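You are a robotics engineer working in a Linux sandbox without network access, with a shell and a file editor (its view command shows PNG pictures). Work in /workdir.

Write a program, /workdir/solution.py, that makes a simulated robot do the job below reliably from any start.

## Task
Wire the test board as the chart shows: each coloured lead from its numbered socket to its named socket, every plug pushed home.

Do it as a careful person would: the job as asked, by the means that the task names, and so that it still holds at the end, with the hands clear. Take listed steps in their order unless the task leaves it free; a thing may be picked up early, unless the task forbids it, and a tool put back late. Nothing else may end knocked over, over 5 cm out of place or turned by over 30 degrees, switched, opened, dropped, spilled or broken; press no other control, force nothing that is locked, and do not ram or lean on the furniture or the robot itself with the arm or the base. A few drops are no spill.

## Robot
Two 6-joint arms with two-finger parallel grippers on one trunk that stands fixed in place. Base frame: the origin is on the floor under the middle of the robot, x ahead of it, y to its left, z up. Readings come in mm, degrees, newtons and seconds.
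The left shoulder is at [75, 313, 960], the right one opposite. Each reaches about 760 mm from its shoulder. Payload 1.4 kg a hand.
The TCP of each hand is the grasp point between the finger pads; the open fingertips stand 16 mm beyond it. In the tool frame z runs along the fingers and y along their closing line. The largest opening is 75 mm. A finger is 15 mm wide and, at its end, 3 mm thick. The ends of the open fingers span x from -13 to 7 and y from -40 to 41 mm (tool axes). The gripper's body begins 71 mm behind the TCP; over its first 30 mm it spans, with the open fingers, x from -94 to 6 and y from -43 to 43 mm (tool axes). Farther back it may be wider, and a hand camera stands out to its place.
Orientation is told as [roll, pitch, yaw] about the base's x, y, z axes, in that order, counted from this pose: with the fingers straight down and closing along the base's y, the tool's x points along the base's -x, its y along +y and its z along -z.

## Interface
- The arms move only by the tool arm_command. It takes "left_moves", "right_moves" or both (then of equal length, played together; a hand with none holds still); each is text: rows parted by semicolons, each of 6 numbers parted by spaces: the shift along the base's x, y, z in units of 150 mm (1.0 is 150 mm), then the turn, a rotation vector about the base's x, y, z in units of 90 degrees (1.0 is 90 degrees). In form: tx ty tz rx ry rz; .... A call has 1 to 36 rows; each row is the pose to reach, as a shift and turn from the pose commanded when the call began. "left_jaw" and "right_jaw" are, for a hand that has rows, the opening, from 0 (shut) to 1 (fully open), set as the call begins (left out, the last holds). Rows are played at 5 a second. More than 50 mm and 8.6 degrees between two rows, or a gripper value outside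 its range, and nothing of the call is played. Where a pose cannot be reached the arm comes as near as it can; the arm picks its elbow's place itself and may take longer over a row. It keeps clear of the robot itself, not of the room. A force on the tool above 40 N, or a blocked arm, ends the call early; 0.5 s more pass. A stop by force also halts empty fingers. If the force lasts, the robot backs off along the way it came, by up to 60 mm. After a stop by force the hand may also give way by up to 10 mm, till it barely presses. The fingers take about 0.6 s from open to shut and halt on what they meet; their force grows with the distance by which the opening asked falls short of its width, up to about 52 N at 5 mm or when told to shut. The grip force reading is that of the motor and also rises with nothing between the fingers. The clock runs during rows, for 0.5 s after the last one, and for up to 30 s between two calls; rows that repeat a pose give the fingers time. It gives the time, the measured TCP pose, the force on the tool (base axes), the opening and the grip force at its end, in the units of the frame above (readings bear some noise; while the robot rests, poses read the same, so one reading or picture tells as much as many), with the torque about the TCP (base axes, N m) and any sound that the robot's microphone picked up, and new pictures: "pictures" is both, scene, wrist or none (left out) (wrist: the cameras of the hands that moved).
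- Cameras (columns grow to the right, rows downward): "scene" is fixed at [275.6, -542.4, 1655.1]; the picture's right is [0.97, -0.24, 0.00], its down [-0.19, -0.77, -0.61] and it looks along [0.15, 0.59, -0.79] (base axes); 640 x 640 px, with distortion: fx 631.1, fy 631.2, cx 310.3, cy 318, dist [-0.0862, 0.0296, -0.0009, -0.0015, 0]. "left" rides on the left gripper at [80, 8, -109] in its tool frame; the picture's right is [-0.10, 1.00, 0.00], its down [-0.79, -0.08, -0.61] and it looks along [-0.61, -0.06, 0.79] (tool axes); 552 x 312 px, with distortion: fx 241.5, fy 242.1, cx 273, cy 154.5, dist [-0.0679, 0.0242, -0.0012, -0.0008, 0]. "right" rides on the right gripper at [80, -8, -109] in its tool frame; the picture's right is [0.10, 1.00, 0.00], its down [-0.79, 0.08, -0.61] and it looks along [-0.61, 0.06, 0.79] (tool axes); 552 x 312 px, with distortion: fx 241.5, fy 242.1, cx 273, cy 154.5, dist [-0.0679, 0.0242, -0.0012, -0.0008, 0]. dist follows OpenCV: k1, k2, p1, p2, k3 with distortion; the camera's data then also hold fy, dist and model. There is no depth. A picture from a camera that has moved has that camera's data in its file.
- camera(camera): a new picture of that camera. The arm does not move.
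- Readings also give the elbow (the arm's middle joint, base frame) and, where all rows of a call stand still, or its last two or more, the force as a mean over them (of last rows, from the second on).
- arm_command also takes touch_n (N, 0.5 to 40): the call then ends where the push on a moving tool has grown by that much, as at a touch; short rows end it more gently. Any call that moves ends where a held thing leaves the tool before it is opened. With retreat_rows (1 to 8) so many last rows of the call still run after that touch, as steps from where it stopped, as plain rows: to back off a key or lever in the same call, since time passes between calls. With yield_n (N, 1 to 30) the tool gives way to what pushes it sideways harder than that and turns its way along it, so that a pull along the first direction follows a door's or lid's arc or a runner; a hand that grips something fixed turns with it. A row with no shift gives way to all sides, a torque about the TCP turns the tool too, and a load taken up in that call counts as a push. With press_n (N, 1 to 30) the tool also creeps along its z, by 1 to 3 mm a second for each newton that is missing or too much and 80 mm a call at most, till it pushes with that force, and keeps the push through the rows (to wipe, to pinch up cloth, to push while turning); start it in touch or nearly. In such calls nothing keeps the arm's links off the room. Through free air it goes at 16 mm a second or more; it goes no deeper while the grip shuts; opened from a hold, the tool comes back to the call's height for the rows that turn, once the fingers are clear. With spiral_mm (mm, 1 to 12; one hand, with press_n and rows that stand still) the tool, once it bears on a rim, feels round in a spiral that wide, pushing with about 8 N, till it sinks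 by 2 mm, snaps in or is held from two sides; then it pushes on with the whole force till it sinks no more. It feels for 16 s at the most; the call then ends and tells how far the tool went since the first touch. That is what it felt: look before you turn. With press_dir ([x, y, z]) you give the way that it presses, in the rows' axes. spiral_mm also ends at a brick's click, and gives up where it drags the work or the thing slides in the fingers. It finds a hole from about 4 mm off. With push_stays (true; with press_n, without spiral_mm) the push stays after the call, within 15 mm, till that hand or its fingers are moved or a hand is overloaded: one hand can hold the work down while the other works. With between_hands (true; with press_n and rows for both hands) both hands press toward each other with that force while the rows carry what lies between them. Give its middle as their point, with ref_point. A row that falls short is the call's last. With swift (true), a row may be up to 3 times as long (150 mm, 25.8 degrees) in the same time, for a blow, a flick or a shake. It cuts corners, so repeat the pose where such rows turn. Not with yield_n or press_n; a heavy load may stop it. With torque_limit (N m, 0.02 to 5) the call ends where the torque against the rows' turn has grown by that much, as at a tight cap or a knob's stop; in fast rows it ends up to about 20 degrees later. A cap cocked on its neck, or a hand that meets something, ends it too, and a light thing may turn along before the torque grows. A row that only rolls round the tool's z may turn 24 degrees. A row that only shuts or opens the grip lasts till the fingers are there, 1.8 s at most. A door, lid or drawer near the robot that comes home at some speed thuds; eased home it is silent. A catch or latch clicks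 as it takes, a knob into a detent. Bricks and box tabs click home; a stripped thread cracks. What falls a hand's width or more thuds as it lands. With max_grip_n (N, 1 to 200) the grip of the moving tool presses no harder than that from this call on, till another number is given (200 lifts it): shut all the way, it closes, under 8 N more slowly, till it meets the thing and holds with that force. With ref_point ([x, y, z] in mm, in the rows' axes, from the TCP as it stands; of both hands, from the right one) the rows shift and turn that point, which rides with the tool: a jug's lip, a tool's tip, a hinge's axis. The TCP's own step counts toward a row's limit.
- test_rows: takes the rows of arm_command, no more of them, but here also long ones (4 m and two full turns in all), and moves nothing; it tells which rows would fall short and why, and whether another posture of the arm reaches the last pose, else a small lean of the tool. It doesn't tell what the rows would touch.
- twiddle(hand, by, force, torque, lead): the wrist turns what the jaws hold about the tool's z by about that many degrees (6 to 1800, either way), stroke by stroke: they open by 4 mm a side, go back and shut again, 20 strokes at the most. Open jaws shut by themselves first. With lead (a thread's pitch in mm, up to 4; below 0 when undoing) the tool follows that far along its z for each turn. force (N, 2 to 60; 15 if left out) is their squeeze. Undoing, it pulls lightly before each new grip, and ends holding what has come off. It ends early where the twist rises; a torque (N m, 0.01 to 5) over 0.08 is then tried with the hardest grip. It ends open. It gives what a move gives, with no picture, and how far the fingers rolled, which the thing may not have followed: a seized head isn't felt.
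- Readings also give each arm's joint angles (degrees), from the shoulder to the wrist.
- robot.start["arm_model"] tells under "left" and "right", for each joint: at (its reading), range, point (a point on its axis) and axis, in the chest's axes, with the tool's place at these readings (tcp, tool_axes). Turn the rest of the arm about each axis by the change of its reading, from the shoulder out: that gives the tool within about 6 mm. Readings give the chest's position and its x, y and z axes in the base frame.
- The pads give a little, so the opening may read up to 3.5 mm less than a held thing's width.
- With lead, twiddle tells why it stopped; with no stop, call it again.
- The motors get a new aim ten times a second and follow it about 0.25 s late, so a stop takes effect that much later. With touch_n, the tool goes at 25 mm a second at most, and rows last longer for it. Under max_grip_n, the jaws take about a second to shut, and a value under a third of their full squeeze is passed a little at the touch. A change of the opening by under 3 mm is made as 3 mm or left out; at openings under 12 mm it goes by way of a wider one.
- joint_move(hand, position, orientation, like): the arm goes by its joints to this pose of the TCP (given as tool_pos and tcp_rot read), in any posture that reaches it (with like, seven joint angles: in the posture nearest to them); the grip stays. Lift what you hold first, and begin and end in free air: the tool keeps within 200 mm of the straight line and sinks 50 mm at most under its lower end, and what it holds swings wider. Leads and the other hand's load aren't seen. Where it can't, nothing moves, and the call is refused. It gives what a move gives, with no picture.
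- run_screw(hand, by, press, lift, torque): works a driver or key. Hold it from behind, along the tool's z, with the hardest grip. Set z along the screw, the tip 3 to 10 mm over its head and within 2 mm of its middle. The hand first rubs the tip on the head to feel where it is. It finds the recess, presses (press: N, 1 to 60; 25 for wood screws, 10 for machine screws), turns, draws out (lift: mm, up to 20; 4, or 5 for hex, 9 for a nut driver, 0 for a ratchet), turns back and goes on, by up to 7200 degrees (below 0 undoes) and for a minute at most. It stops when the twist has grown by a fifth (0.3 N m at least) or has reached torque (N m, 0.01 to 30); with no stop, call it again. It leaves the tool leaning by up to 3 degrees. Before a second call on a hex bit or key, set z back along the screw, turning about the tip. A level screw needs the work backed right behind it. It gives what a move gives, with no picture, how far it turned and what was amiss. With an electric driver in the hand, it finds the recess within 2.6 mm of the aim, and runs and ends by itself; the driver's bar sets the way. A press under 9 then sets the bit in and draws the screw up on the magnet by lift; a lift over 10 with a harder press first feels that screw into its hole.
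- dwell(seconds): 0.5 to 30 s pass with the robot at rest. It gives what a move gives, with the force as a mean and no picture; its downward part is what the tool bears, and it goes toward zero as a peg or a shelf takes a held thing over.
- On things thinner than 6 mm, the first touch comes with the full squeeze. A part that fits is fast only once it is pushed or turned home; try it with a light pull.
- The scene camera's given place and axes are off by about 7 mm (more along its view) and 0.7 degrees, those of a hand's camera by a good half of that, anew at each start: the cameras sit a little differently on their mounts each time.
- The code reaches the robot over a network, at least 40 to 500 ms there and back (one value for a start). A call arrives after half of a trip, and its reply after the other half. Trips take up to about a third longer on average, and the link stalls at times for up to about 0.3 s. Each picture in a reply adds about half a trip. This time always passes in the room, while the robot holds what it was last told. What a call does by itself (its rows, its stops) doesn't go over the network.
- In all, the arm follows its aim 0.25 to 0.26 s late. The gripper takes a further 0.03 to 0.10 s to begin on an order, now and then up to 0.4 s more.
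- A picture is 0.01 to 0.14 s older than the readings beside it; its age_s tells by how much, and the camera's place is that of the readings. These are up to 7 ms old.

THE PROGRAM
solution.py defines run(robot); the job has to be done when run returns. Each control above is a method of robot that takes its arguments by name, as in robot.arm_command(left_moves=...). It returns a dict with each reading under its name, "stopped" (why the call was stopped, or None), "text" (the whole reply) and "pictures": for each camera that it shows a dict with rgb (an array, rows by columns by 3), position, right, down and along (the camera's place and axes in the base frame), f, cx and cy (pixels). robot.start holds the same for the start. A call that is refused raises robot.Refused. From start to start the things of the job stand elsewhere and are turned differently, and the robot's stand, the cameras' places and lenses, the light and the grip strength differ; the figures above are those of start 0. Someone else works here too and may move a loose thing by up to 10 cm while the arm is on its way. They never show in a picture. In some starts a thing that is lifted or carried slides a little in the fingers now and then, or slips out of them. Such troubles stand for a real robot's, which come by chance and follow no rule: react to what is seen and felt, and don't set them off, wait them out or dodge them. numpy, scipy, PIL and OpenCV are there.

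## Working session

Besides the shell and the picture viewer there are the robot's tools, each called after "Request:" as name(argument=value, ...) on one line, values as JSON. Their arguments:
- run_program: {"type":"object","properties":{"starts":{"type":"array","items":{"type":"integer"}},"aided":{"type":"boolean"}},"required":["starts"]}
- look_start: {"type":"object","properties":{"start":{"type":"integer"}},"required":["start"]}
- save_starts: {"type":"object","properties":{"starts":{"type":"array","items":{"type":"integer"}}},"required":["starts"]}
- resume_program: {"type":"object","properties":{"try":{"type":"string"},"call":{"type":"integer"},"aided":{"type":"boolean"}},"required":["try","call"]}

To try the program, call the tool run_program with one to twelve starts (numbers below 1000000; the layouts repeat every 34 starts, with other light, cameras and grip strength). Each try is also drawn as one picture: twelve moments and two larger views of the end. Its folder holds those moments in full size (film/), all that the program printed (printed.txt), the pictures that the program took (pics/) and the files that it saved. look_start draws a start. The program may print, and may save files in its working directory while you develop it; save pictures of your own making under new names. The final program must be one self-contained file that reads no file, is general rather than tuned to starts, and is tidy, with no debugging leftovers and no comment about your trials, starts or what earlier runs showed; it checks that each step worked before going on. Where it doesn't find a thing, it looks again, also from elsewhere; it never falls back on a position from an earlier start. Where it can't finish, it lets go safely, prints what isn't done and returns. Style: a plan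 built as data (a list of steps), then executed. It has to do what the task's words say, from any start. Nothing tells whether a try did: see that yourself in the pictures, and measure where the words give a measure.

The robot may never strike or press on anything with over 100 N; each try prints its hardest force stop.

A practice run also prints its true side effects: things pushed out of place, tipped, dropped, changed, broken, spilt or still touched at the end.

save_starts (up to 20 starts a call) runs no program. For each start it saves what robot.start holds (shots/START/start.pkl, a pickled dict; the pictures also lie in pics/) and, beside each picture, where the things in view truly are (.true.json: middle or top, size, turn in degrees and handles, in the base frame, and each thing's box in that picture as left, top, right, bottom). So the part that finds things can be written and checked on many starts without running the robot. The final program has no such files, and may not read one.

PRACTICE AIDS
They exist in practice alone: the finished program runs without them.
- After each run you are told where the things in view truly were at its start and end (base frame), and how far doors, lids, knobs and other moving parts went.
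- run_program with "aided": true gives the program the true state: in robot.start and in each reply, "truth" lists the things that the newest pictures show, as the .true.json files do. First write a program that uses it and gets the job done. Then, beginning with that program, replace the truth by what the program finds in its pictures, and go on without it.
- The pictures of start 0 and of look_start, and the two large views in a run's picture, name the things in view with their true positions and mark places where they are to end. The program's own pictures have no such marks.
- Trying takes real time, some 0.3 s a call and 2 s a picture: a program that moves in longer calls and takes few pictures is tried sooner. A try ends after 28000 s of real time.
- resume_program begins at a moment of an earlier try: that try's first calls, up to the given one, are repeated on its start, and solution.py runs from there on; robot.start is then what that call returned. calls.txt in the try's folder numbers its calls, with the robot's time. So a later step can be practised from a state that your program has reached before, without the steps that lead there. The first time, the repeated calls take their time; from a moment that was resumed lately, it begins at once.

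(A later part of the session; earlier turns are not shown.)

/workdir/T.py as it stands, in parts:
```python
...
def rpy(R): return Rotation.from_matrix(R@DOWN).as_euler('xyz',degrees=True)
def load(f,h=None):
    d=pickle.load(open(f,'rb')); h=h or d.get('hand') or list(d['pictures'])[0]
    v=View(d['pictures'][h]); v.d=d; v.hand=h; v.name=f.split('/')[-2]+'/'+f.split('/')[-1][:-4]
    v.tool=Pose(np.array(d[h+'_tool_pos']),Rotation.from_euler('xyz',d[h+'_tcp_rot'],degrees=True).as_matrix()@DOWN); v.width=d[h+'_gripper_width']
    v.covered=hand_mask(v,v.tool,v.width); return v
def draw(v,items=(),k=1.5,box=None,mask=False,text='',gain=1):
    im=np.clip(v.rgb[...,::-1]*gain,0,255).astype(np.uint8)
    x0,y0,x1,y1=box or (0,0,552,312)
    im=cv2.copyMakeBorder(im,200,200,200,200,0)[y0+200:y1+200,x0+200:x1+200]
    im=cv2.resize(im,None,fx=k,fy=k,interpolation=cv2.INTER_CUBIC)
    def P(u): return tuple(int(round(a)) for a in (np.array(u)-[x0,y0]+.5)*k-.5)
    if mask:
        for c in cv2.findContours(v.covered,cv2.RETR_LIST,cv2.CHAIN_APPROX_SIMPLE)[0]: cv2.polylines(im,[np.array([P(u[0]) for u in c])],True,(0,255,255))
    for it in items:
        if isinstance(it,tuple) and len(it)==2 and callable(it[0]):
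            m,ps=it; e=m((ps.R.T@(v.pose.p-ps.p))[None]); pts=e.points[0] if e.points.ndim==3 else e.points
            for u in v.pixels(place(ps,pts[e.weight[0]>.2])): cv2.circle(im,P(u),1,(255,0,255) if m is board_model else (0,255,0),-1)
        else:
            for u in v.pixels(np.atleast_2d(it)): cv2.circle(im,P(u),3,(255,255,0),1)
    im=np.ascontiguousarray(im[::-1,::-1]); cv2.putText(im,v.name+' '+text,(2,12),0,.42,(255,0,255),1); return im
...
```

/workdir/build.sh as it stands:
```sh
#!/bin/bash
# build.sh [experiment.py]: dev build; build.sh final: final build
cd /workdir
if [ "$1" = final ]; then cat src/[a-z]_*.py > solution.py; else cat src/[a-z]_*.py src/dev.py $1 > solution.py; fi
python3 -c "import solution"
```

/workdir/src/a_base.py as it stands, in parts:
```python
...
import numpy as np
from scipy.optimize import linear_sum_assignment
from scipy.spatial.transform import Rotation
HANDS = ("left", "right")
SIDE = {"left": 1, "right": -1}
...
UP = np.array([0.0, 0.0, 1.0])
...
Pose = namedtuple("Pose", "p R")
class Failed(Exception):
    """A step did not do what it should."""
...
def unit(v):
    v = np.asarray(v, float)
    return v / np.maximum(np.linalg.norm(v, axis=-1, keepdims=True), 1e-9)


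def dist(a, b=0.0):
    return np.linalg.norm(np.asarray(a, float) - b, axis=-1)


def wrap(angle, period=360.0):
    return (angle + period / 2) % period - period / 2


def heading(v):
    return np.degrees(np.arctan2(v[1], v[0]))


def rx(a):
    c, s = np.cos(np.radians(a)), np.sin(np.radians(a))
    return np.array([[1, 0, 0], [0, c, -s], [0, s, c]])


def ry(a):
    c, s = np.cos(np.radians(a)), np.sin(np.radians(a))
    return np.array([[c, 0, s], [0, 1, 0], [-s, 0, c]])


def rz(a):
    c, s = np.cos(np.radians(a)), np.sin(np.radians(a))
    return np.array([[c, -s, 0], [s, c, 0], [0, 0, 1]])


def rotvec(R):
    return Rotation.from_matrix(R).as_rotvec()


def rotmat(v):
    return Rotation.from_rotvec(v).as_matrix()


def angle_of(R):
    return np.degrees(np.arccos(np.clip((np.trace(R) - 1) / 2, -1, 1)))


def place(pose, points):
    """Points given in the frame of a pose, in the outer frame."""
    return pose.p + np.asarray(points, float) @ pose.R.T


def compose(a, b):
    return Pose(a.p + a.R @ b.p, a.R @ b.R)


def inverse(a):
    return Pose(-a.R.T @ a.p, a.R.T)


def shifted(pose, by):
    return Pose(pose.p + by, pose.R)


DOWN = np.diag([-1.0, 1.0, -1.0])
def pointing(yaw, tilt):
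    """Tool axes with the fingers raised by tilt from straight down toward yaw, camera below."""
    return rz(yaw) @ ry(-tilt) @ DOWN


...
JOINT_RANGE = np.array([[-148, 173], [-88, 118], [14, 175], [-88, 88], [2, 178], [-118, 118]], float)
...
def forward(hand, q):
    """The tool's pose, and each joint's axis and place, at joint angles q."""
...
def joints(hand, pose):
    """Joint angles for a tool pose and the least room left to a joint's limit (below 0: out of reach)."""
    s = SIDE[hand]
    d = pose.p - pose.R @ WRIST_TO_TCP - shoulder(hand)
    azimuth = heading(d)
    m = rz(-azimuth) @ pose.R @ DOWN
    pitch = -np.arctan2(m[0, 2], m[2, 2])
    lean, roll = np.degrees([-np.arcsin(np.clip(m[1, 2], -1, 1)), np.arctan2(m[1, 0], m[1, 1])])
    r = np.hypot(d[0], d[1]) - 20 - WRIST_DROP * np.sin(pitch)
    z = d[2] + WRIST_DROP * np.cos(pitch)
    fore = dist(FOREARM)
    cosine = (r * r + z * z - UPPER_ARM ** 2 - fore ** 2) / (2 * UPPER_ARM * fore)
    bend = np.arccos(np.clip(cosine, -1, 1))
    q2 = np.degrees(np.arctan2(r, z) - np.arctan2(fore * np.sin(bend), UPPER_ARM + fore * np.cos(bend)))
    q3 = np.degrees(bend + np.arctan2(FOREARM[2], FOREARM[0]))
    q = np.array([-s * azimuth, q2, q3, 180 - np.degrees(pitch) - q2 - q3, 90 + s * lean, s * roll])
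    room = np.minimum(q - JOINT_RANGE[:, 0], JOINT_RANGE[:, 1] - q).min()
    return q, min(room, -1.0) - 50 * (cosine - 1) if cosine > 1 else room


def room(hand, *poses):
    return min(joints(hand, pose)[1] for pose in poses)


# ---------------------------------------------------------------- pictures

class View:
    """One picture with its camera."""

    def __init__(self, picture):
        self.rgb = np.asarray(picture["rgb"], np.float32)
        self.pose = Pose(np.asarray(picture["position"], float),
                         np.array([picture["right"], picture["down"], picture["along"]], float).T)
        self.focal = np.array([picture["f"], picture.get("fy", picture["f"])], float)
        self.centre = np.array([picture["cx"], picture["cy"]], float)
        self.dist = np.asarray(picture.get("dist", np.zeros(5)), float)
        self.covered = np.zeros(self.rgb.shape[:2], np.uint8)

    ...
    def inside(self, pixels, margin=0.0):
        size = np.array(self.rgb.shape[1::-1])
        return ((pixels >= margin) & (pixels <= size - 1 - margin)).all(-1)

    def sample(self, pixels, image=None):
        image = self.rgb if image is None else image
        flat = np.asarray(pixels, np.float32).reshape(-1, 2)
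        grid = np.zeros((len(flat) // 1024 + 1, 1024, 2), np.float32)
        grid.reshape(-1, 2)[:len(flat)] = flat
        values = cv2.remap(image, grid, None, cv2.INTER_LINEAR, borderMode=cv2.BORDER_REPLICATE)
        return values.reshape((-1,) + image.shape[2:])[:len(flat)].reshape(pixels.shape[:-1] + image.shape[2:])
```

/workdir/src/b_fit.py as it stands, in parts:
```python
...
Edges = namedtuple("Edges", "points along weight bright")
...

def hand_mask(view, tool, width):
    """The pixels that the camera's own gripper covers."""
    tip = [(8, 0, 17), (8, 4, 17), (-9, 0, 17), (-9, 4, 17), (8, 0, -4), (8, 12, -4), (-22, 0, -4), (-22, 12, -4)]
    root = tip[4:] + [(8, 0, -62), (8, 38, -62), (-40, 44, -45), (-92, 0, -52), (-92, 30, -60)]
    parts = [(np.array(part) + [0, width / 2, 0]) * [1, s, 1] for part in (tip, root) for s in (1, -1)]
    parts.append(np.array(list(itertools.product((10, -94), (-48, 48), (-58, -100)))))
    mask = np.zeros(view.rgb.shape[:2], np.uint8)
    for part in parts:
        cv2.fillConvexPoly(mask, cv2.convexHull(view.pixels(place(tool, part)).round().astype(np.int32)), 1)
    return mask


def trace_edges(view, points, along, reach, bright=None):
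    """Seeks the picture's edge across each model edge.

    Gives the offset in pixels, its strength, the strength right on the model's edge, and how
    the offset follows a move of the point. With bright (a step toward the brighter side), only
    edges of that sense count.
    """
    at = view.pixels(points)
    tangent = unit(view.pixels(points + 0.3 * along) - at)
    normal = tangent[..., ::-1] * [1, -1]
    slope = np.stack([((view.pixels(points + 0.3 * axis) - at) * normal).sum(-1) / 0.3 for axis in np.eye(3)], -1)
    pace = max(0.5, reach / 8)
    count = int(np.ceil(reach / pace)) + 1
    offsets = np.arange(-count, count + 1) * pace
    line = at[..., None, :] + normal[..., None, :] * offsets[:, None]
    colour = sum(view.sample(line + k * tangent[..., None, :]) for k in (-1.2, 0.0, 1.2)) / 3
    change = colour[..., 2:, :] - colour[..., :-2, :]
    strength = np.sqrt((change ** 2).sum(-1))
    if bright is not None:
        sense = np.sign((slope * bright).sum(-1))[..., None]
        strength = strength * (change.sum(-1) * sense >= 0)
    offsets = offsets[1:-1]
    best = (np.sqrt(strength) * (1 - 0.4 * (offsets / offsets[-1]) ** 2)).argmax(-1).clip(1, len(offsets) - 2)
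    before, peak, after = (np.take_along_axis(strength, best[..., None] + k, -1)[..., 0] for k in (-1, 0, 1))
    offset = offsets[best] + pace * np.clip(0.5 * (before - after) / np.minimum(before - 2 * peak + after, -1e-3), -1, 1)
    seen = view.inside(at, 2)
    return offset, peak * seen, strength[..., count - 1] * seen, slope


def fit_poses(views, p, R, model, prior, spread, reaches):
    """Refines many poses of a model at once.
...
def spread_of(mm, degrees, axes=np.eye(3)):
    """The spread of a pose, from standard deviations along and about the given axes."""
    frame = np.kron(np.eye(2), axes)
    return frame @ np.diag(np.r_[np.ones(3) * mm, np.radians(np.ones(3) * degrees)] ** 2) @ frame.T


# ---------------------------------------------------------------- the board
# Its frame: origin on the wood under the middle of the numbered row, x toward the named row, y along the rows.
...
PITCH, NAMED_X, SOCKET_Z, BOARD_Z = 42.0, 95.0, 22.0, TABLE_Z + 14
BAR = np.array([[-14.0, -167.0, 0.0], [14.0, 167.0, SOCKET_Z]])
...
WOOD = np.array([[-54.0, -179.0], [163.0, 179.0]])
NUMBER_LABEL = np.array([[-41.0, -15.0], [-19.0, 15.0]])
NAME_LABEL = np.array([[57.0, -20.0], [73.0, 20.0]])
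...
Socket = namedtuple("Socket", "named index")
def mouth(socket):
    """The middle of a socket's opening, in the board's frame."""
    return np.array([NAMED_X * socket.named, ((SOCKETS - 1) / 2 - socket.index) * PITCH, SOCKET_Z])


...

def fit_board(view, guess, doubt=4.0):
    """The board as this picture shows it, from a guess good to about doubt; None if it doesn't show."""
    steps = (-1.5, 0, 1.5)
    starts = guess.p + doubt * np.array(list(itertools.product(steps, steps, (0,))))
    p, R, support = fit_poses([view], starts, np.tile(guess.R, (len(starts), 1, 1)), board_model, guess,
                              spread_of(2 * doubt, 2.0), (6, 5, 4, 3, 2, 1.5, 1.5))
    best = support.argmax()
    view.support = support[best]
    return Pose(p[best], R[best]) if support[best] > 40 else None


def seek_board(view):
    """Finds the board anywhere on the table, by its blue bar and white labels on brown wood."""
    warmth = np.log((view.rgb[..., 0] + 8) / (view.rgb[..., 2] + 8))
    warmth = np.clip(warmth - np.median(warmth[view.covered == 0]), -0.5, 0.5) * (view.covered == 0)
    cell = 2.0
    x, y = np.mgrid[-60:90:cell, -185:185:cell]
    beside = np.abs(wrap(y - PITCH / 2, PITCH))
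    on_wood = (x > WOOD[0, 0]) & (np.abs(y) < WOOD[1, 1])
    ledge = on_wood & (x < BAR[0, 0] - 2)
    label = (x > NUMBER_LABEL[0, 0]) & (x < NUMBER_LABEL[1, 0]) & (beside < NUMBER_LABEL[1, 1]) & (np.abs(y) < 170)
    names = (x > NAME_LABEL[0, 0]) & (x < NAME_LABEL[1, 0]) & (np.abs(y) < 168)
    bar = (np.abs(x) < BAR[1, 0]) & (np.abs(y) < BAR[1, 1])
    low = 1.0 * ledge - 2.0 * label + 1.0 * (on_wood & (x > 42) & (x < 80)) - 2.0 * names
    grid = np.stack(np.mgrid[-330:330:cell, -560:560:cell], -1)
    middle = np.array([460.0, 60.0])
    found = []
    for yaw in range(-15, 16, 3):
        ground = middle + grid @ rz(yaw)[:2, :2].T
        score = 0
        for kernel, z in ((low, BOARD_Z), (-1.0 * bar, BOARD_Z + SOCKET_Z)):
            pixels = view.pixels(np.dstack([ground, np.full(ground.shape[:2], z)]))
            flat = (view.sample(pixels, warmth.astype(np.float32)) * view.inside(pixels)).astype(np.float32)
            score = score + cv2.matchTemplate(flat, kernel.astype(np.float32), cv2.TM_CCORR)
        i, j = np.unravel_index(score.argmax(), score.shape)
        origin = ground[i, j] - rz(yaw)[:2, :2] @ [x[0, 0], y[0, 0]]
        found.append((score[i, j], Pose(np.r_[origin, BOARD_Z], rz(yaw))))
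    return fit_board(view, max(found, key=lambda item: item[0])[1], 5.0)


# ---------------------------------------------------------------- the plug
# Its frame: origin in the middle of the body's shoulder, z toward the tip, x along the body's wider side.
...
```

```bash
cd /workdir; python3 - <<'E'
import re
s=open('src/b_fit.py').read()
# mask + finger model
a=s.index('def hand_mask'); b=s.index('def trace_edges')
s=s[:a]+s[b:]
a=s.index('# ---------------------------------------------------------------- the board')
s=s[:a]+'''# ---------------------------------------------------------------- the hand in its own camera
# Points on the open finger at +y, in the tool's frame.

FINGER_OUTSIDE = np.array([(4.5, 40.9, 14.5), (4.5, 45.3, -9.5), (4.5, 62.0, -50.0)])
FINGER_INSIDE = np.array([(-8.5, 37.5, 11.5), (-15.5, 37.5, 0.5), (-26.5, 37.5, -14.5), (-40.5, 37.5, -36.5)])
FINGER_END = np.array([4.5, 39.2, 15.8])
OPEN = 75.0


def hand_mask(view, tool, width):
    """The pixels that the camera's own gripper covers."""
    tip = np.r_[FINGER_OUTSIDE[:2], FINGER_INSIDE[:2], [FINGER_END, (4.5, 37.5, 15.8)]]
    root = np.r_[FINGER_OUTSIDE[1:], FINGER_INSIDE[1:], [(4.5, 63, -70), (-58, 37.5, -55)]]
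    parts = [(part - [0, (OPEN - width) / 2, 0]) * [1, s, 1] for part in (tip, root) for s in (1, -1)]
    parts.append(np.array(list(itertools.product((4.5,), (-20 - width * 0.6, 20 + width * 0.6), (-60, -125)))))
    mask = np.zeros(view.rgb.shape[:2], np.uint8)
    for part in parts:
        cv2.fillConvexPoly(mask, cv2.convexHull(view.pixels(place(tool, part)).round().astype(np.int32)), 1)
    return cv2.dilate(mask, np.ones((3, 3), np.uint8))


def fit_mount(pictures, mount):
    """The camera's true pose on its tool, from the outline of the open fingers."""
    rows = []
    for s in (1, -1):
        for line, out in ((FINGER_OUTSIDE * [1, s, 1], s), (FINGER_INSIDE * [1, s, 1], -s)):
            rows += [np.r_[a + t * (b - a), unit(b - a), 0, out, 0]
                     for a, b in zip(line, line[1:]) for t in np.linspace(0.15, 0.85, 6)]
        rows += [np.r_[FINGER_END * [1, s, 1], 0, 1, 0, UP]] * 4
    points, along, bright = np.split(np.array(rows), 3, axis=1)
    starts = mount.p + np.array(list(itertools.product((-5.0, 0.0, 5.0), repeat=3)))
    p, R, support = fit_poses([View(picture, mount) for picture in pictures], starts, np.tile(np.eye(3), (27, 1, 1)),
                              lambda eye: Edges(points - mount.p, along, np.ones((len(eye), len(points))), bright),
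                              Pose(mount.p, np.eye(3)), spread_of(4, 0.2), (8, 6, 4, 3, 2, 1.5, 1.5))
    best = support.argmax()
    return compose(inverse(Pose(p[best] - R[best] @ mount.p, R[best])), mount)


'''+s[a:]
a=s.index('def fit_board'); b=s.index('# ---------------------------------------------------------------- the plug')
s=s[:a]+'''def fit_board(view, guess, doubt=4.0):
    """The board as this picture shows it, from a guess good to about doubt, and its support."""
    steps = (-1.5, 0, 1.5)
    starts = guess.p + doubt * np.array(list(itertools.product(steps, steps, (0,))))
    p, R, support = fit_poses([view], starts, np.tile(guess.R, (len(starts), 1, 1)), board_model, guess,
                              spread_of(2 * doubt, doubt / 2), (7, 6, 5, 4, 3, 2, 1.5, 1.5))
    best = support.argmax()
    return Pose(p[best], R[best]), support[best]


def seek_board(view):
    """Finds the board anywhere on the table, by its blue bar and white labels on brown wood.

    The camera may look some degrees off its readings, so several leans of it are tried.
    """
    warmth = np.log((view.rgb[..., 0] + 8) / (view.rgb[..., 2] + 8))
    warmth = np.clip(warmth - np.median(warmth[view.covered == 0]), -0.5, 0.5) * (view.covered == 0)
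    cell, half = 4.0, np.array([112.0, 200.0])
    around = np.stack(np.mgrid[-half[0]:half[0]:cell, -half[1]:half[1]:cell], -1)
    kernels = {}
    for yaw in range(-18, 19, 3):
        x, y = np.moveaxis(around @ rz(yaw)[:2, :2], -1, 0)
        on_wood = (x > WOOD[0, 0]) & (np.abs(y) < WOOD[1, 1])
        label = (x > NUMBER_LABEL[0, 0]) & (x < NUMBER_LABEL[1, 0]) & (np.abs(wrap(y - PITCH / 2, PITCH)) < NUMBER_LABEL[1, 1])
        label |= (x > NAME_LABEL[0, 0]) & (x < NAME_LABEL[1, 0])
        low = on_wood * ((x < BAR[0, 0] - 2) | ((x > 42) & (x < 80))) - 2.0 * label * (np.abs(y) < 168)
        kernels[yaw] = (low.astype(np.float32), -np.float32((np.abs(x) < BAR[1, 0]) & (np.abs(y) < BAR[1, 1])))
    ground = np.stack(np.mgrid[120:780:cell, -480:600:cell], -1)
    found = []
    for a, b in itertools.product(range(-8, 9, 4), repeat=2):
        lean = Pose(view.pose.p - rx(a) @ ry(b) @ view.pose.p, rx(a) @ ry(b))
        flats = []
        for z in (BOARD_Z, BOARD_Z + SOCKET_Z):
            pixels = view.pixels(place(lean, np.dstack([ground, np.full(ground.shape[:2], z)])))
            flats.append(np.float32(view.sample(pixels, np.float32(warmth)) * view.inside(pixels)))
        for yaw, pair in kernels.items():
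            score = sum(cv2.matchTemplate(flat, kernel, cv2.TM_CCORR) for flat, kernel in zip(flats, pair))
            i, j = np.unravel_index(score.argmax(), score.shape)
            found.append((score[i, j], compose(lean, Pose(np.r_[ground[i, j] + half, BOARD_Z], rz(yaw)))))
    found.sort(key=lambda item: -item[0])
    return max((fit_board(view, guess, 6.0) for _, guess in found[:6]), key=lambda item: item[1])


'''+s[b:]
open('src/b_fit.py','w').write(s)
s=open('src/a_base.py').read()
s=s.replace('''    def __init__(self, picture):
        self.rgb = np.asarray(picture["rgb"], np.float32)
        self.pose = Pose(np.asarray(picture["position"], float),
                         np.array([picture["right"], picture["down"], picture["along"]], float).T)
''','''    def __init__(self, picture, pose):
        self.picture, self.pose = picture, pose
        self.rgb = np.asarray(picture["rgb"], np.float32)
''')
s=s.replace("from scipy.optimize import linear_sum_assignment","from scipy.optimize import least_squares, linear_sum_assignment")
s=s.replace('''

def room(hand, *poses):
    return min(joints(hand, pose)[1] for pose in poses)
''','')
s=s.replace('''    room = np.minimum(q - JOINT_RANGE[:, 0], JOINT_RANGE[:, 1] - q).min()
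    return q, min(room, -1.0) - 50 * (cosine - 1) if cosine > 1 else room
''','''    return q, max(cosine - 1, 0.0)
''').replace('"""Joint angles for a tool pose and the least room left to a joint\'s limit (below 0: out of reach)."""','"""Joint angles for a tool pose, and a number above 0 if it is too far away."""')
open('src/a_base.py','w').write(s)
E
cat > src/c_motion.py <<'E'


# ---------------------------------------------------------------- motion

class Arm:
    """What is known of one arm's errors: joint offsets, its flex under its weight, the camera's mount."""

    def __init__(self, hand):
        self.hand = hand
        self.offset, self.flex = np.zeros(6), np.zeros(6)
        self.mount = None

    def slip(self, q):
        """How far the joints truly are beyond their readings."""
        tool, axes, places = forward(self.hand, q)
        lever = (axes * np.cross(place(tool, [0, 0, -120]) - places, -UP)).sum(1)
        return self.offset + self.flex * lever / 300

    def true(self, read):
        q = joints(self.hand, read)[0]
        return forward(self.hand, q + self.slip(q))[0]

    def command(self, pose):
        q = joints(self.hand, pose)[0]
        return forward(self.hand, q - self.slip(q - self.offset))[0]

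    def room(self, *poses):
        """The least room left to a joint's limit at these poses; below 0 if one is out of reach."""
        least = np.inf
        for pose in poses:
            q, excess = joints(self.hand, pose)
            q = q - self.offset
            least = min(least, (q - JOINT_RANGE[:, 0]).min(), (JOINT_RANGE[:, 1] - q).min(), -50 * excess or np.inf)
        return least


class Arms:
    """Drives both arms. Poses given and returned are true ones, as far as the arms' errors are known."""

    def __init__(self, robot):
        self.robot = robot
        self.readings = dict(robot.start)
        self.arm = {hand: Arm(hand) for hand in HANDS}
        self.sent = {hand: self.read(hand) for hand in HANDS}

    def read(self, hand):
        turn = Rotation.from_euler("xyz", self.readings[hand + "_tcp_rot"], degrees=True)
        return Pose(np.array(self.readings[hand + "_tool_pos"], float), turn.as_matrix() @ DOWN)

    def pose(self, hand):
        return self.arm[hand].true(self.read(hand))

    def aim(self, hand):
        return self.arm[hand].true(self.sent[hand])

    def width(self, hand):
        return self.readings[hand + "_gripper_width"]

    def look(self, hand):
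        reply = self.robot.camera(camera=hand)
        self.readings.update(reply)
        picture, arm = reply["pictures"][hand], self.arm[hand]
        if arm.mount is None:
            camera = Pose(np.array(picture["position"], float),
                          np.array([picture["right"], picture["down"], picture["along"]], float).T)
            arm.mount = fit_mount([picture], compose(inverse(self.read(hand)), camera))
        view = View(picture, compose(self.pose(hand), arm.mount))
        view.covered = hand_mask(view, self.pose(hand), self.width(hand))
        return view

    def play(self, paths, opening=None, **options):
        """Runs rows of poses, one list for each moving hand; tells whether all were played."""
        paths = {hand: [self.arm[hand].command(pose) for pose in path] for hand, path in paths.items()}
        for first in range(0, len(next(iter(paths.values()))), 24):
            request = {}
            for hand, path in paths.items():
                start = self.sent[hand]
                rows = [np.r_[(pose.p - start.p) / 150, rotvec(pose.R @ start.R.T) / (np.pi / 2)]
                        for pose in path[first:first + 24]]
                request[hand + "_moves"] = "; ".join(" ".join(f"{v:.5f}" for v in row) for row in rows)
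                if opening and hand in opening and first == 0:
                    request[hand + "_jaw"] = min(opening[hand] / OPEN, 1.0)
            reply = self.robot.arm_command(**request, **options)
            self.readings.update(reply)
            for hand, path in paths.items():
                self.sent[hand] = self.read(hand) if reply["stopped"] else path[first:first + 24][-1]
            if reply["stopped"]:
                return False
        return True

    def route(self, hand, goal, count, by_joints):
        start = self.aim(hand)
        parts = np.arange(1, count + 1) / count
        if by_joints:
            q0, q1 = joints(hand, start)[0], joints(hand, goal)[0]
            return [forward(hand, q0 + (q1 - q0) * f)[0] for f in parts]
        turn = rotvec(goal.R @ start.R.T)
        return [Pose(start.p + (goal.p - start.p) * f, rotmat(turn * f) @ start.R) for f in parts]

    def move(self, goals, by_joints=False, step=40.0, rest=0, **options):
        """Takes hands to their goals along a straight line, or evenly in their joints."""
        count = 1
        while True:
            paths = {hand: self.route(hand, goal, count, by_joints) for hand, goal in goals.items()}
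            excess = max(max(dist(b.p, a.p) / step, angle_of(b.R @ a.R.T) / min(7.5, step / 5))
                         for hand, path in paths.items() for a, b in zip([self.aim(hand)] + path, path))
            if excess <= 1:
                return self.play({hand: path + path[-1:] * rest for hand, path in paths.items()}, **options)
            count = max(count + 1, int(count * excess))

    def grip(self, hand, width, force=200, rows=4):
        self.play({hand: [self.aim(hand)] * rows}, opening={hand: width}, max_grip_n=force)
        return self.width(hand)

    def settle(self, hand, goal, within=0.6, tries=4):
        """Works against the joints' friction and sag until the tool reads at its goal."""
        for _ in range(tries):
            here, aim = self.pose(hand), self.aim(hand)
            if dist(goal.p, here.p) < within and angle_of(goal.R @ here.R.T) < 2 * within:
                break
            turn = rotmat(0.7 * rotvec(goal.R @ here.R.T))
            self.move({hand: Pose(aim.p + 0.9 * (goal.p - here.p), turn @ aim.R)}, rest=2)
E
cat > src/d_survey.py <<'E'


# ---------------------------------------------------------------- finding the board and the arms' errors

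Sighting = namedtuple("Sighting", "hand read board")  # a tool reading, and the board in that camera's frame

GOOD_BOARD = 250.0
HOME = {hand: Pose(np.array([280.0, 430.0 * SIDE[hand], 1000.0]), pointing(0, 0)) for hand in HANDS}
FLEX = np.array([0.0, 0.2, 0.6, 1.0, 1.0, 0.5])


def calibrate(arms, sightings):
    """Sets the arms' errors so that all sightings agree on one level board, and gives that board."""
    doubt = np.r_[0.4, 0.4, 0.5, 4, 4, 4, 0.6, 0.8, 0.8, 0.8, 0.3, 0.3, 0.3]
    mounts = {hand: arms.arm[hand].mount for hand in {sighting.hand for sighting in sightings}}
    middle = [NAMED_X / 2, 0, SOCKET_Z / 2]

    def apply(x):
        for (hand, mount), y in zip(mounts.items(), x[3:].reshape(len(mounts), -1) * doubt):
            arm = arms.arm[hand]
            arm.offset, arm.flex = y[:6], FLEX * (1 + y[6])
            arm.mount = Pose(mount.p + y[7:10], rotmat(np.radians(y[10:])) @ mount.R)
        return Pose(np.array([x[0], x[1], BOARD_Z]), rz(x[2]))

    def misfit(x):
        board, rows = apply(x), [x[3:], [x[2] / 5]]
        for hand, read, seen in sightings:
            seen = compose(compose(arms.arm[hand].true(read), arms.arm[hand].mount), seen)
            rows += [place(seen, middle) - place(board, middle), np.degrees(rotvec(seen.R @ board.R.T)) * 4]
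        return np.concatenate(rows)

    start = np.r_[450.0, 50.0, 0.0, np.zeros(len(mounts) * len(doubt))]
    return apply(least_squares(misfit, least_squares(misfit, start).x, loss="soft_l1", f_scale=2.0).x), mounts


def aimed_at(target, R, distance, lead=0.3):
    """The tool pose whose camera has the target just clear of its fingertips."""
    return Pose(target - R @ (np.array([80.0, 0.0, -109.0]) + distance * unit([-lead, 0, 1])), R)


def survey(arms):
    """Shows the board to each hand's camera from several postures; gives the board."""
    sightings, board = [], None
    for hand in HANDS:
        s, arm = SIDE[hand], arms.arm[hand]
        places = [(330, 100 * s), (300, 20 * s), (380, 180 * s)]
        if board is not None:
            places.insert(0, (np.clip(board.p[0] - 110, 270, 380), s * np.clip(s * board.p[1] + 30, -40, 200)))
        for x, y in places:
            arms.move({hand: Pose(np.array([x, y, 1010.0]), pointing(-10 * s, 5))}, by_joints=True, rest=2)
            view = arms.look(hand)
            seen, support = seek_board(view)
            if support > GOOD_BOARD:
                break
        else:
            raise Failed("the board was not found")
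        for yaw, tilt, distance in ((None,) * 3, (0, 35, 240), (-45, 42, 260), (25, 15, 250), (-60, 10, 280), (0, 40, 200)):
            if yaw is not None:
                spots = [aimed_at(place(board, [50, s * y, 10]), pointing(s * yaw, tilt), distance) for y in (0, 40, 80, 120)]
                spots = [spot for spot in spots if arm.room(spot) > 6 and place(spot, [95, 0, -122])[0] > 200]
                if not spots:
                    continue
                arms.move({hand: spots[0]}, by_joints=True, rest=2)
                view = arms.look(hand)
                seen, support = fit_board(view, board, 6.0)
            if support > GOOD_BOARD:
                sightings.append(Sighting(hand, arms.read(hand), compose(inverse(view.pose), seen)))
                board = calibrate(arms, sightings)
        arms.move({hand: HOME[hand]}, by_joints=True)
    return board
E
python3 - <<'E'
import re
p='/workdir/src/d_survey.py'; s=open(p).read()
s=s.replace('''    mounts = {hand: arms.arm[hand].mount for hand in {sighting.hand for sighting in sightings}}
''','''    mounts = {hand: arms.arm[hand].seen_mount for hand in HANDS if arms.arm[hand].seen_mount}
''').replace('f_scale=2.0).x), mounts','f_scale=2.0).x)')
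open(p,'w').write(s)
p='/workdir/src/c_motion.py'; s=open(p).read()
s=s.replace("        self.mount = None\n","        self.mount = self.seen_mount = None\n").replace("arm.mount = fit_mount(","arm.mount = arm.seen_mount = fit_mount(")
open(p,'w').write(s)
E
cat > src/dev.py <<'E'


# ---- development hooks (not in the final file)
import pickle, time
def fmt(x):
    if isinstance(x,Pose): return str(np.round(x.p,1).tolist())+str(np.round(np.degrees(rotvec(x.R)),1).tolist())
    if isinstance(x,np.ndarray): return np.round(x,1).tolist()
    if isinstance(x,(float,np.floating)): return round(float(x),2)
    return x
def log(*a):
    with open('log.txt','a') as f: print(*[fmt(x) for x in a],file=f)
def rpy(R): return Rotation.from_matrix(R@DOWN).as_euler('xyz',degrees=True)
_play,_look=Arms.play,Arms.look
_n=[0]
def play(s,paths,opening=None,**o):
    ok=_play(s,paths,opening,**o); r=s.readings
    for h in paths:
        log('  mv',h[0],'t',r['t'],s.pose(h).p,rpy(s.pose(h).R),'err',s.pose(h).p-paths[h][-1].p,'F',r.get(h+'_mean force',r[h+'_contact_force']),'w',s.width(h),(r['stopped'] or '')[:90],[l[:150] for l in r['text'].split('\n') if not l.startswith(('left_','right_','t:','chest')) and 'joints allow' not in l and 'stopped' not in l] or '')
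    r.pop('left_mean force',None); r.pop('right_mean force',None)
    return ok
def look(s,h):
    v=_look(s,h); _n[0]+=1; v.n=_n[0]
    pickle.dump(dict(s.readings,hand=h,cam=tuple(v.pose),tools={k:tuple(s.pose(k)) for k in HANDS}),open('v%03d.pkl'%_n[0],'wb'))
    log('  look',h[0],_n[0],[(t['name'],t['centre'],t['yaw'],t['tilt']) for t in s.readings.get('truth',[]) if 'plug' in t['name'] and t['centre'][2]>765] or '')
    return v
Arms.play,Arms.look=play,look
def spy(name,show):
    f=globals()[name]
    def g(*a,**k):
        t=time.process_time(); r=f(*a,**k); log(name,'%.1fs'%(time.process_time()-t),*show(r,*a)); return r
    globals()[name]=g
spy('seek_board',lambda r,*a:r)
spy('calibrate',lambda r,arms,s:(r,s[-1].hand,arms.arm[s[-1].hand].offset,arms.arm[s[-1].hand].mount.p,'res',np.array([dist(compose(compose(arms.arm[x.hand].true(x.read),arms.arm[x.hand].mount),x.board).p,r.p) for x in s])))
E
python3 - <<'E'
p='/workdir/T.py'; s=open(p).read()
a=s.index('def load'); b=s.index('def draw')
s=s[:a]+'''def load(f,h=None):
    d=pickle.load(open(f,'rb')); h=h or d.get('hand') or list(d['pictures'])[0]; pc=d['pictures'][h]
    cam=Pose(*d['cam']) if 'cam' in d else Pose(np.array(pc['position']),np.array([pc['right'],pc['down'],pc['along']]).T)
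    v=View(pc,cam); v.d=d; v.hand=h; v.name=f.split('/')[-2]+'/'+f.split('/')[-1][:-4]
    v.tool=Pose(*d['tools'][h]) if 'tools' in d else Pose(np.array(d[h+'_tool_pos']),Rotation.from_euler('xyz',d[h+'_tcp_rot'],degrees=True).as_matrix()@DOWN); v.width=d[h+'_gripper_width']
    v.covered=hand_mask(v,v.tool,v.width); return v
'''+s[b:]
open(p,'w').write(s)
E
cat > t.py <<'E'
exec(open('T.py').read())
for f in ['runs/016_start33/v0%d.pkl'%k for k in (26,34,36,40,43)]+['runs/015_start%d/v00%d.pkl'%(s,k) for s in (4,9,14,23,33) for k in (1,2)]:
    v=load(f); t=time.time(); b,s=seek_board(v); print(f,int(s),b.p,np.degrees(rotvec(b.R)),round(time.time()-t,1))
E
python3 t.py; cat vm.py
```

```text
runs/016_start33/v026.pkl 727 [437.4  48.2 771.7] [ 7.  -3.2 -1.6] 2.2
runs/016_start33/v034.pkl 689 [445.4  39.3 774. ] [ 5.7 -4.3 -1.7] 2.0
runs/016_start33/v036.pkl 543 [438.8  40.5 772. ] [ 5.1 -3.9 -1.2] 1.9
runs/016_start33/v040.pkl 691 [441.8  40.2 762.7] [ 5.1 -4.2 -1.6] 2.4
runs/016_start33/v043.pkl 642 [442.   46.4 772.3] [ 5.3 -3.7 -1.3] 2.4
runs/015_start4/v001.pkl 750 [344.9 150.5 749.3] [-1.8 -1.3  1.5] 2.3
runs/015_start4/v002.pkl 279 [303.1  27.1 743.9] [-1.8  0.8  4.6] 2.3
runs/015_start9/v001.pkl 786 [382.5 -52.4 758.3] [-0.2 -2.8 -2.7] 2.3
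runs/015_start9/v002.pkl 657 [422.4 -65.4 747.2] [-1.9 -2.  -6.4] 2.3
runs/015_start14/v001.pkl 699 [493.5 149.3 754.3] [ 0.1 -0.9 -2.9] 2.3
runs/015_start14/v002.pkl 427 [494.7 161.4 728.8] [-4.2 -0.6 -5.5] 2.3
runs/015_start23/v001.pkl 765 [446.8 -41.3 757.2] [-1.5  0.4  4.8] 2.2
runs/015_start23/v002.pkl 559 [415.3 -44.2 753.4] [-1.8  0.5  2.6] 1.6
runs/015_start33/v001.pkl 772 [431.9 -13.3 762.4] [-3.6 -0.8  0.5] 1.5
runs/015_start33/v002.pkl 626 [462.8  12.7 767.7] [ 1.1 -5.1 -1.8] 1.8
import sys,pickle,cv2,numpy as np
out,cols,k=sys.argv[1],int(sys.argv[2]),float(sys.argv[3]); ims=[]
for f in sys.argv[4:]:
    d=pickle.load(open(f,'rb')); im=np.ascontiguousarray(d['pictures'][d['hand']]['rgb'][::-1,::-1,::-1]); im=cv2.resize(im,None,fx=k,fy=k,interpolation=cv2.INTER_AREA if k<1 else cv2.INTER_CUBIC)
    cv2.putText(im,f.split('/')[-2][:3]+'/'+f.split('/')[-1][1:4]+d['hand'][0],(2,12),0,.45,(255,0,255),1); ims.append(im)
ims+=[ims[0]*0]*(-len(ims)%cols)
cv2.imwrite(out,np.vstack([np.hstack(ims[i:i+cols]) for i in range(0,len(ims),cols)]))
```

```bash
cd /workdir; python3 - <<'E'
p='src/b_fit.py'; s=open(p).read()
s=s.replace('''    return max((fit_board(view, guess, 6.0) for _, guess in found[:6]), key=lambda item: item[1])
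''','''    best = max((fit_board(view, guess, 6.0) for _, guess in found[:6]), key=lambda item: item[1])[0]
    return max((fit_board(view, shifted(best, k * PITCH * best.R[:, 1])) for k in range(-3, 4)), key=lambda item: item[1])
''')
open(p,'w').write(s)
E
cat > exp.py <<'E'
def things(a,name): return [t for t in a.readings.get('truth',[]) if t['name']==name]
def run(robot):
    a=Arms(robot)
    T=things(a,'orange plug'); lead=things(a,'orange lead')[0]
    b=survey(a); log('board',b)
    for h in HANDS: log(h,a.arm[h].offset,a.arm[h].flex,a.arm[h].mount.p)
    if abs(b.p[0]-478)>8 or abs(b.p[1]-65)>8: return
    t=T[1]; c=np.array(t['centre']); log(T)
    d=rz(t['yaw'])[:,1]; d=d*np.sign(d@(c-lead['centre']))
    R=pointing(heading(-d),0); h='left'
    P=Pose(np.r_[(c-3.5*d)[:2],757.5],R)
    a.move({h:shifted(P,60*UP)},by_joints=True,rest=2,opening={h:36}); a.settle(h,shifted(P,60*UP)); a.look(h)
    a.move({h:shifted(a.aim(h),-55*UP)},step=20,rest=2); a.settle(h,P); a.look(h)
    a.grip(h,0,2,12); a.look(h)
    a.move({h:shifted(P,130*UP)},step=25,rest=1); a.look(h)
    y=mouth(Socket(False,3))[1]
    R=b.R@pointing(0,35); G=np.array([-3,0,9.])
    def at(x,z): return Pose(place(b,[x,y,z])-R@G,R)
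    a.move({h:at(48,110)},rest=2,step=25); a.look(h)
    W=aimed_at(place(b,[45,y,30]),pointing(65,50),170,.25); log('room',a.arm['right'].room(W))
    a.move({'right':W},by_joints=True,rest=2); a.look('right')
    a.move({h:at(48,23)},step=20,rest=2); a.settle(h,at(48,23)); a.look(h); a.look('right')
    bias=a.aim(h).p-a.pose(h).p; Rb=a.aim(h).R
    def arc(al,over): return Pose(at(14+max(3.75*np.cos(al)+28*np.sin(al),7*np.cos(al)+17.5*np.sin(al))-over,6.5+28*np.cos(al)).p+bias,Rb)
    a.play({h:[arc(np.radians(55),0),arc(np.radians(55),3)]+[arc(np.radians(x),7.5) for x in (55,50,45,40,35,30,25,20,15,10,5,0,0,0,0)]})
    a.look(h); a.look('right')
    a.grip(h,0,200,6)
    a.move({h:at(26,34.5)},step=10); a.move({h:at(26,75)},step=20,rest=2); a.look(h); a.look('right')
    y=mouth(Socket(True,1))[1]
    a.move({h:at(95,70)},step=20,rest=2); a.move({h:at(95,56)},step=10,rest=2); a.settle(h,at(95,56)); a.look(h); a.look('right')
E
./build.sh exp.py
```

```text
(no output)
```

Request:
run_program(starts=[0,33,4,9], aided=true)

```text
start 0: the program ran to its end; ended at 132 s after 66 calls; force stops 0; side effects: tb orange lead b is still touched; picture: runs/017_start0/film.png
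truly, at the start (base frame, mm): red lead middle [463.0, -318.0, 744.0]; red plug middle [450.0, -218.0, 749.0], turned -4.0 degrees; red plug middle [492.0, -220.0, 747.0], turned -6.0 degrees; green lead middle [576.0, 424.0, 745.0]; green plug middle [532.0, 328.0, 747.0], turned 164.0 degrees; green plug middle [572.0, 329.0, 747.0], turned 162.0 degrees; blue lead middle [646.0, -258.0, 743.0]; blue plug middle [618.0, -162.0, 747.0], turned 4.0 degrees; blue plug middle [660.0, -159.0, 747.0], turned 5.0 degrees; orange lead middle [344.0, 314.0, 743.0]; orange plug middle [349.0, 213.0, 747.0], turned -165.0 degrees; orange plug middle [389.0, 224.0, 747.0], turned -165.0 degrees; purple lead middle [598.0, 425.0, 744.0]; purple plug middle [642.0, 331.0, 747.0], turned -147.0 degrees; purple plug middle [671.0, 360.0, 747.0], turned -147.0 degrees; brown lead middle [572.0, -289.0, 743.0]
truly, at the end (base frame, mm): red lead middle [463.0, -318.0, 744.0]; red plug middle [450.0, -218.0, 749.0], turned -4.0 degrees; red plug middle [492.0, -220.0, 747.0], turned -6.0 degrees; green plug middle [532.0, 328.0, 747.0], turned 164.0 degrees; green plug middle [572.0, 329.0, 747.0], turned 162.0 degrees; blue lead middle [646.0, -258.0, 743.0]; blue plug middle [618.0, -162.0, 747.0], turned 4.0 degrees; blue plug middle [660.0, -159.0, 747.0], turned 5.0 degrees; orange lead middle [553.0, 234.0, 789.0]; orange plug middle [409.0, 232.0, 753.0], turned 84.0 degrees; orange plug middle [576.0, 164.0, 805.0], turned 90.0 degrees; purple lead middle [598.0, 425.0, 744.0]; purple plug middle [642.0, 331.0, 747.0], turned -147.0 degrees; purple plug middle [671.0, 360.0, 747.0], turned -147.0 degrees; brown lead middle [572.0, -289.0, 743.0]; brown plug middle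 [535.0, -195.0, 747.0], turned 10.0 degrees

start 33: the program ran to its end; ended at 66 s after 26 calls; force stops 0; side effects: none; picture: runs/017_start33/film.png
truly, at the start (base frame, mm): red lead middle [439.0, -362.0, 743.0]; red plug middle [387.0, -275.0, 747.0], turned 19.0 degrees; red plug middle [427.0, -261.0, 747.0], turned 19.0 degrees; green lead middle [493.0, 358.0, 743.0]; green plug middle [486.0, 257.0, 747.0], turned -171.0 degrees; green plug middle [528.0, 263.0, 747.0], turned -172.0 degrees; blue lead middle [614.0, -352.0, 743.0]; blue plug middle [562.0, -267.0, 747.0], turned 19.0 degrees; blue plug middle [602.0, -253.0, 747.0], turned 20.0 degrees; orange lead middle [386.0, 428.0, 743.0]; orange plug middle [373.0, 328.0, 747.0], turned -176.0 degrees; orange plug middle [415.0, 331.0, 747.0], turned -176.0 degrees; purple lead middle [606.0, 350.0, 743.0]; purple plug middle [567.0, 257.0, 747.0], turned 169.0 degrees; purple plug middle [608.0, 249.0, 747.0], turned 169.0 degrees; brown lead middle [507.0, -328.0, 743.0]
truly, at the end (base frame, mm): red lead middle [439.0, -362.0, 743.0]; red plug middle [387.0, -275.0, 747.0], turned 19.0 degrees; red plug middle [427.0, -261.0, 747.0], turned 19.0 degrees; green lead middle [493.0, 358.0, 743.0]; green plug middle [486.0, 257.0, 747.0], turned -171.0 degrees; green plug middle [528.0, 263.0, 747.0], turned -172.0 degrees; blue lead middle [614.0, -352.0, 743.0]; blue plug middle [562.0, -267.0, 747.0], turned 19.0 degrees; blue plug middle [602.0, -253.0, 747.0], turned 20.0 degrees; orange lead middle [386.0, 428.0, 743.0]; orange plug middle [373.0, 328.0, 747.0], turned -176.0 degrees; orange plug middle [415.0, 331.0, 747.0], turned -176.0 degrees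; purple lead middle [606.0, 350.0, 743.0]; purple plug middle [567.0, 257.0, 747.0], turned 169.0 degrees; purple plug middle [608.0, 249.0, 747.0], turned 169.0 degrees; brown lead middle [507.0, -328.0, 743.0]

start 4: the program ran to its end; ended at 46 s after 18 calls; force stops 0; side effects: none; picture: runs/017_start4/film.png
truly, at the start (base frame, mm): red lead middle [316.0, -214.0, 743.0]; red plug middle [287.0, -117.0, 747.0], turned 4.0 degrees; red plug middle [329.0, -114.0, 747.0], turned 4.0 degrees; green lead middle [388.0, 521.0, 743.0]; green plug middle [373.0, 421.0, 747.0], turned -178.0 degrees; green plug middle [415.0, 425.0, 747.0], turned -176.0 degrees; blue lead middle [486.0, -224.0, 743.0]; blue plug middle [459.0, -127.0, 747.0], turned 4.0 degrees; blue plug middle [501.0, -124.0, 747.0], turned 4.0 degrees; orange lead middle [218.0, 534.0, 743.0]; orange plug middle [204.0, 434.0, 747.0], turned -176.0 degrees; orange plug middle [246.0, 437.0, 747.0], turned -176.0 degrees; purple lead middle [467.0, 499.0, 743.0]; purple plug middle [504.0, 404.0, 747.0], turned -146.0 degrees; purple plug middle [538.0, 428.0, 747.0], turned -147.0 degrees; brown lead middle [385.0, -177.0, 743.0]
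truly, at the end (base frame, mm): red lead middle [316.0, -214.0, 743.0]; red plug middle [287.0, -117.0, 747.0], turned 4.0 degrees; red plug middle [329.0, -114.0, 747.0], turned 4.0 degrees; green lead middle [388.0, 521.0, 743.0]; green plug middle [373.0, 421.0, 747.0], turned -178.0 degrees; green plug middle [415.0, 425.0, 747.0], turned -176.0 degrees; blue lead middle [486.0, -224.0, 743.0]; blue plug middle [459.0, -127.0, 747.0], turned 4.0 degrees; blue plug middle [501.0, -124.0, 747.0], turned 4.0 degrees; orange lead middle [218.0, 534.0, 743.0]; orange plug middle [204.0, 434.0, 747.0], turned -176.0 degrees; orange plug middle [246.0, 437.0, 747.0], turned -176.0 degrees; purple lead middle [467.0, 499.0, 743.0]; purple plug middle [538.0, 428.0, 747.0], turned -147.0 degrees; brown lead middle [385.0, -177.0, 743.0]; brown plug middle [369.0, -78.0, 747.0], turned -3.0 degrees

start 9: the program ran to its end; ended at 57 s after 26 calls; force stops 0; side effects: none; picture: runs/017_start9/film.png
truly, at the start (base frame, mm): red lead middle [352.0, -371.0, 743.0]; red plug middle [332.0, -272.0, 747.0], turned 0.0 degrees; red plug middle [374.0, -273.0, 747.0], turned 0.0 degrees; green lead middle [444.0, 303.0, 743.0]; green plug middle [434.0, 203.0, 747.0], turned -173.0 degrees; green plug middle [476.0, 208.0, 747.0], turned -173.0 degrees; blue lead middle [661.0, -347.0, 743.0]; blue plug middle [586.0, -280.0, 747.0], turned 36.0 degrees; blue plug middle [620.0, -255.0, 747.0], turned 36.0 degrees; orange lead middle [270.0, 337.0, 743.0]; orange plug middle [253.0, 238.0, 747.0], turned -178.0 degrees; orange plug middle [295.0, 239.0, 747.0], turned -178.0 degrees; purple lead middle [543.0, 322.0, 743.0]; purple plug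 middle [522.0, 223.0, 747.0], turned -180.0 degrees; purple plug middle [564.0, 223.0, 747.0], turned -180.0 degrees; brown lead middle [436.0, -376.0, 743.0]
truly, at the end (base frame, mm): red lead middle [352.0, -371.0, 743.0]; red plug middle [332.0, -272.0, 747.0], turned 0.0 degrees; red plug middle [374.0, -273.0, 747.0], turned 0.0 degrees; green lead middle [444.0, 303.0, 743.0]; green plug middle [434.0, 203.0, 747.0], turned -173.0 degrees; green plug middle [476.0, 208.0, 747.0], turned -173.0 degrees; blue lead middle [661.0, -347.0, 743.0]; blue plug middle [586.0, -280.0, 747.0], turned 36.0 degrees; blue plug middle [620.0, -255.0, 747.0], turned 36.0 degrees; orange lead middle [270.0, 337.0, 743.0]; orange plug middle [253.0, 238.0, 747.0], turned -178.0 degrees; orange plug middle [295.0, 239.0, 747.0], turned -178.0 degrees; purple lead middle [543.0, 322.0, 743.0]; purple plug middle [522.0, 223.0, 747.0], turned -180.0 degrees; purple plug middle [564.0, 223.0, 747.0], turned -180.0 degrees; brown lead middle [436.0, -376.0, 743.0]
```

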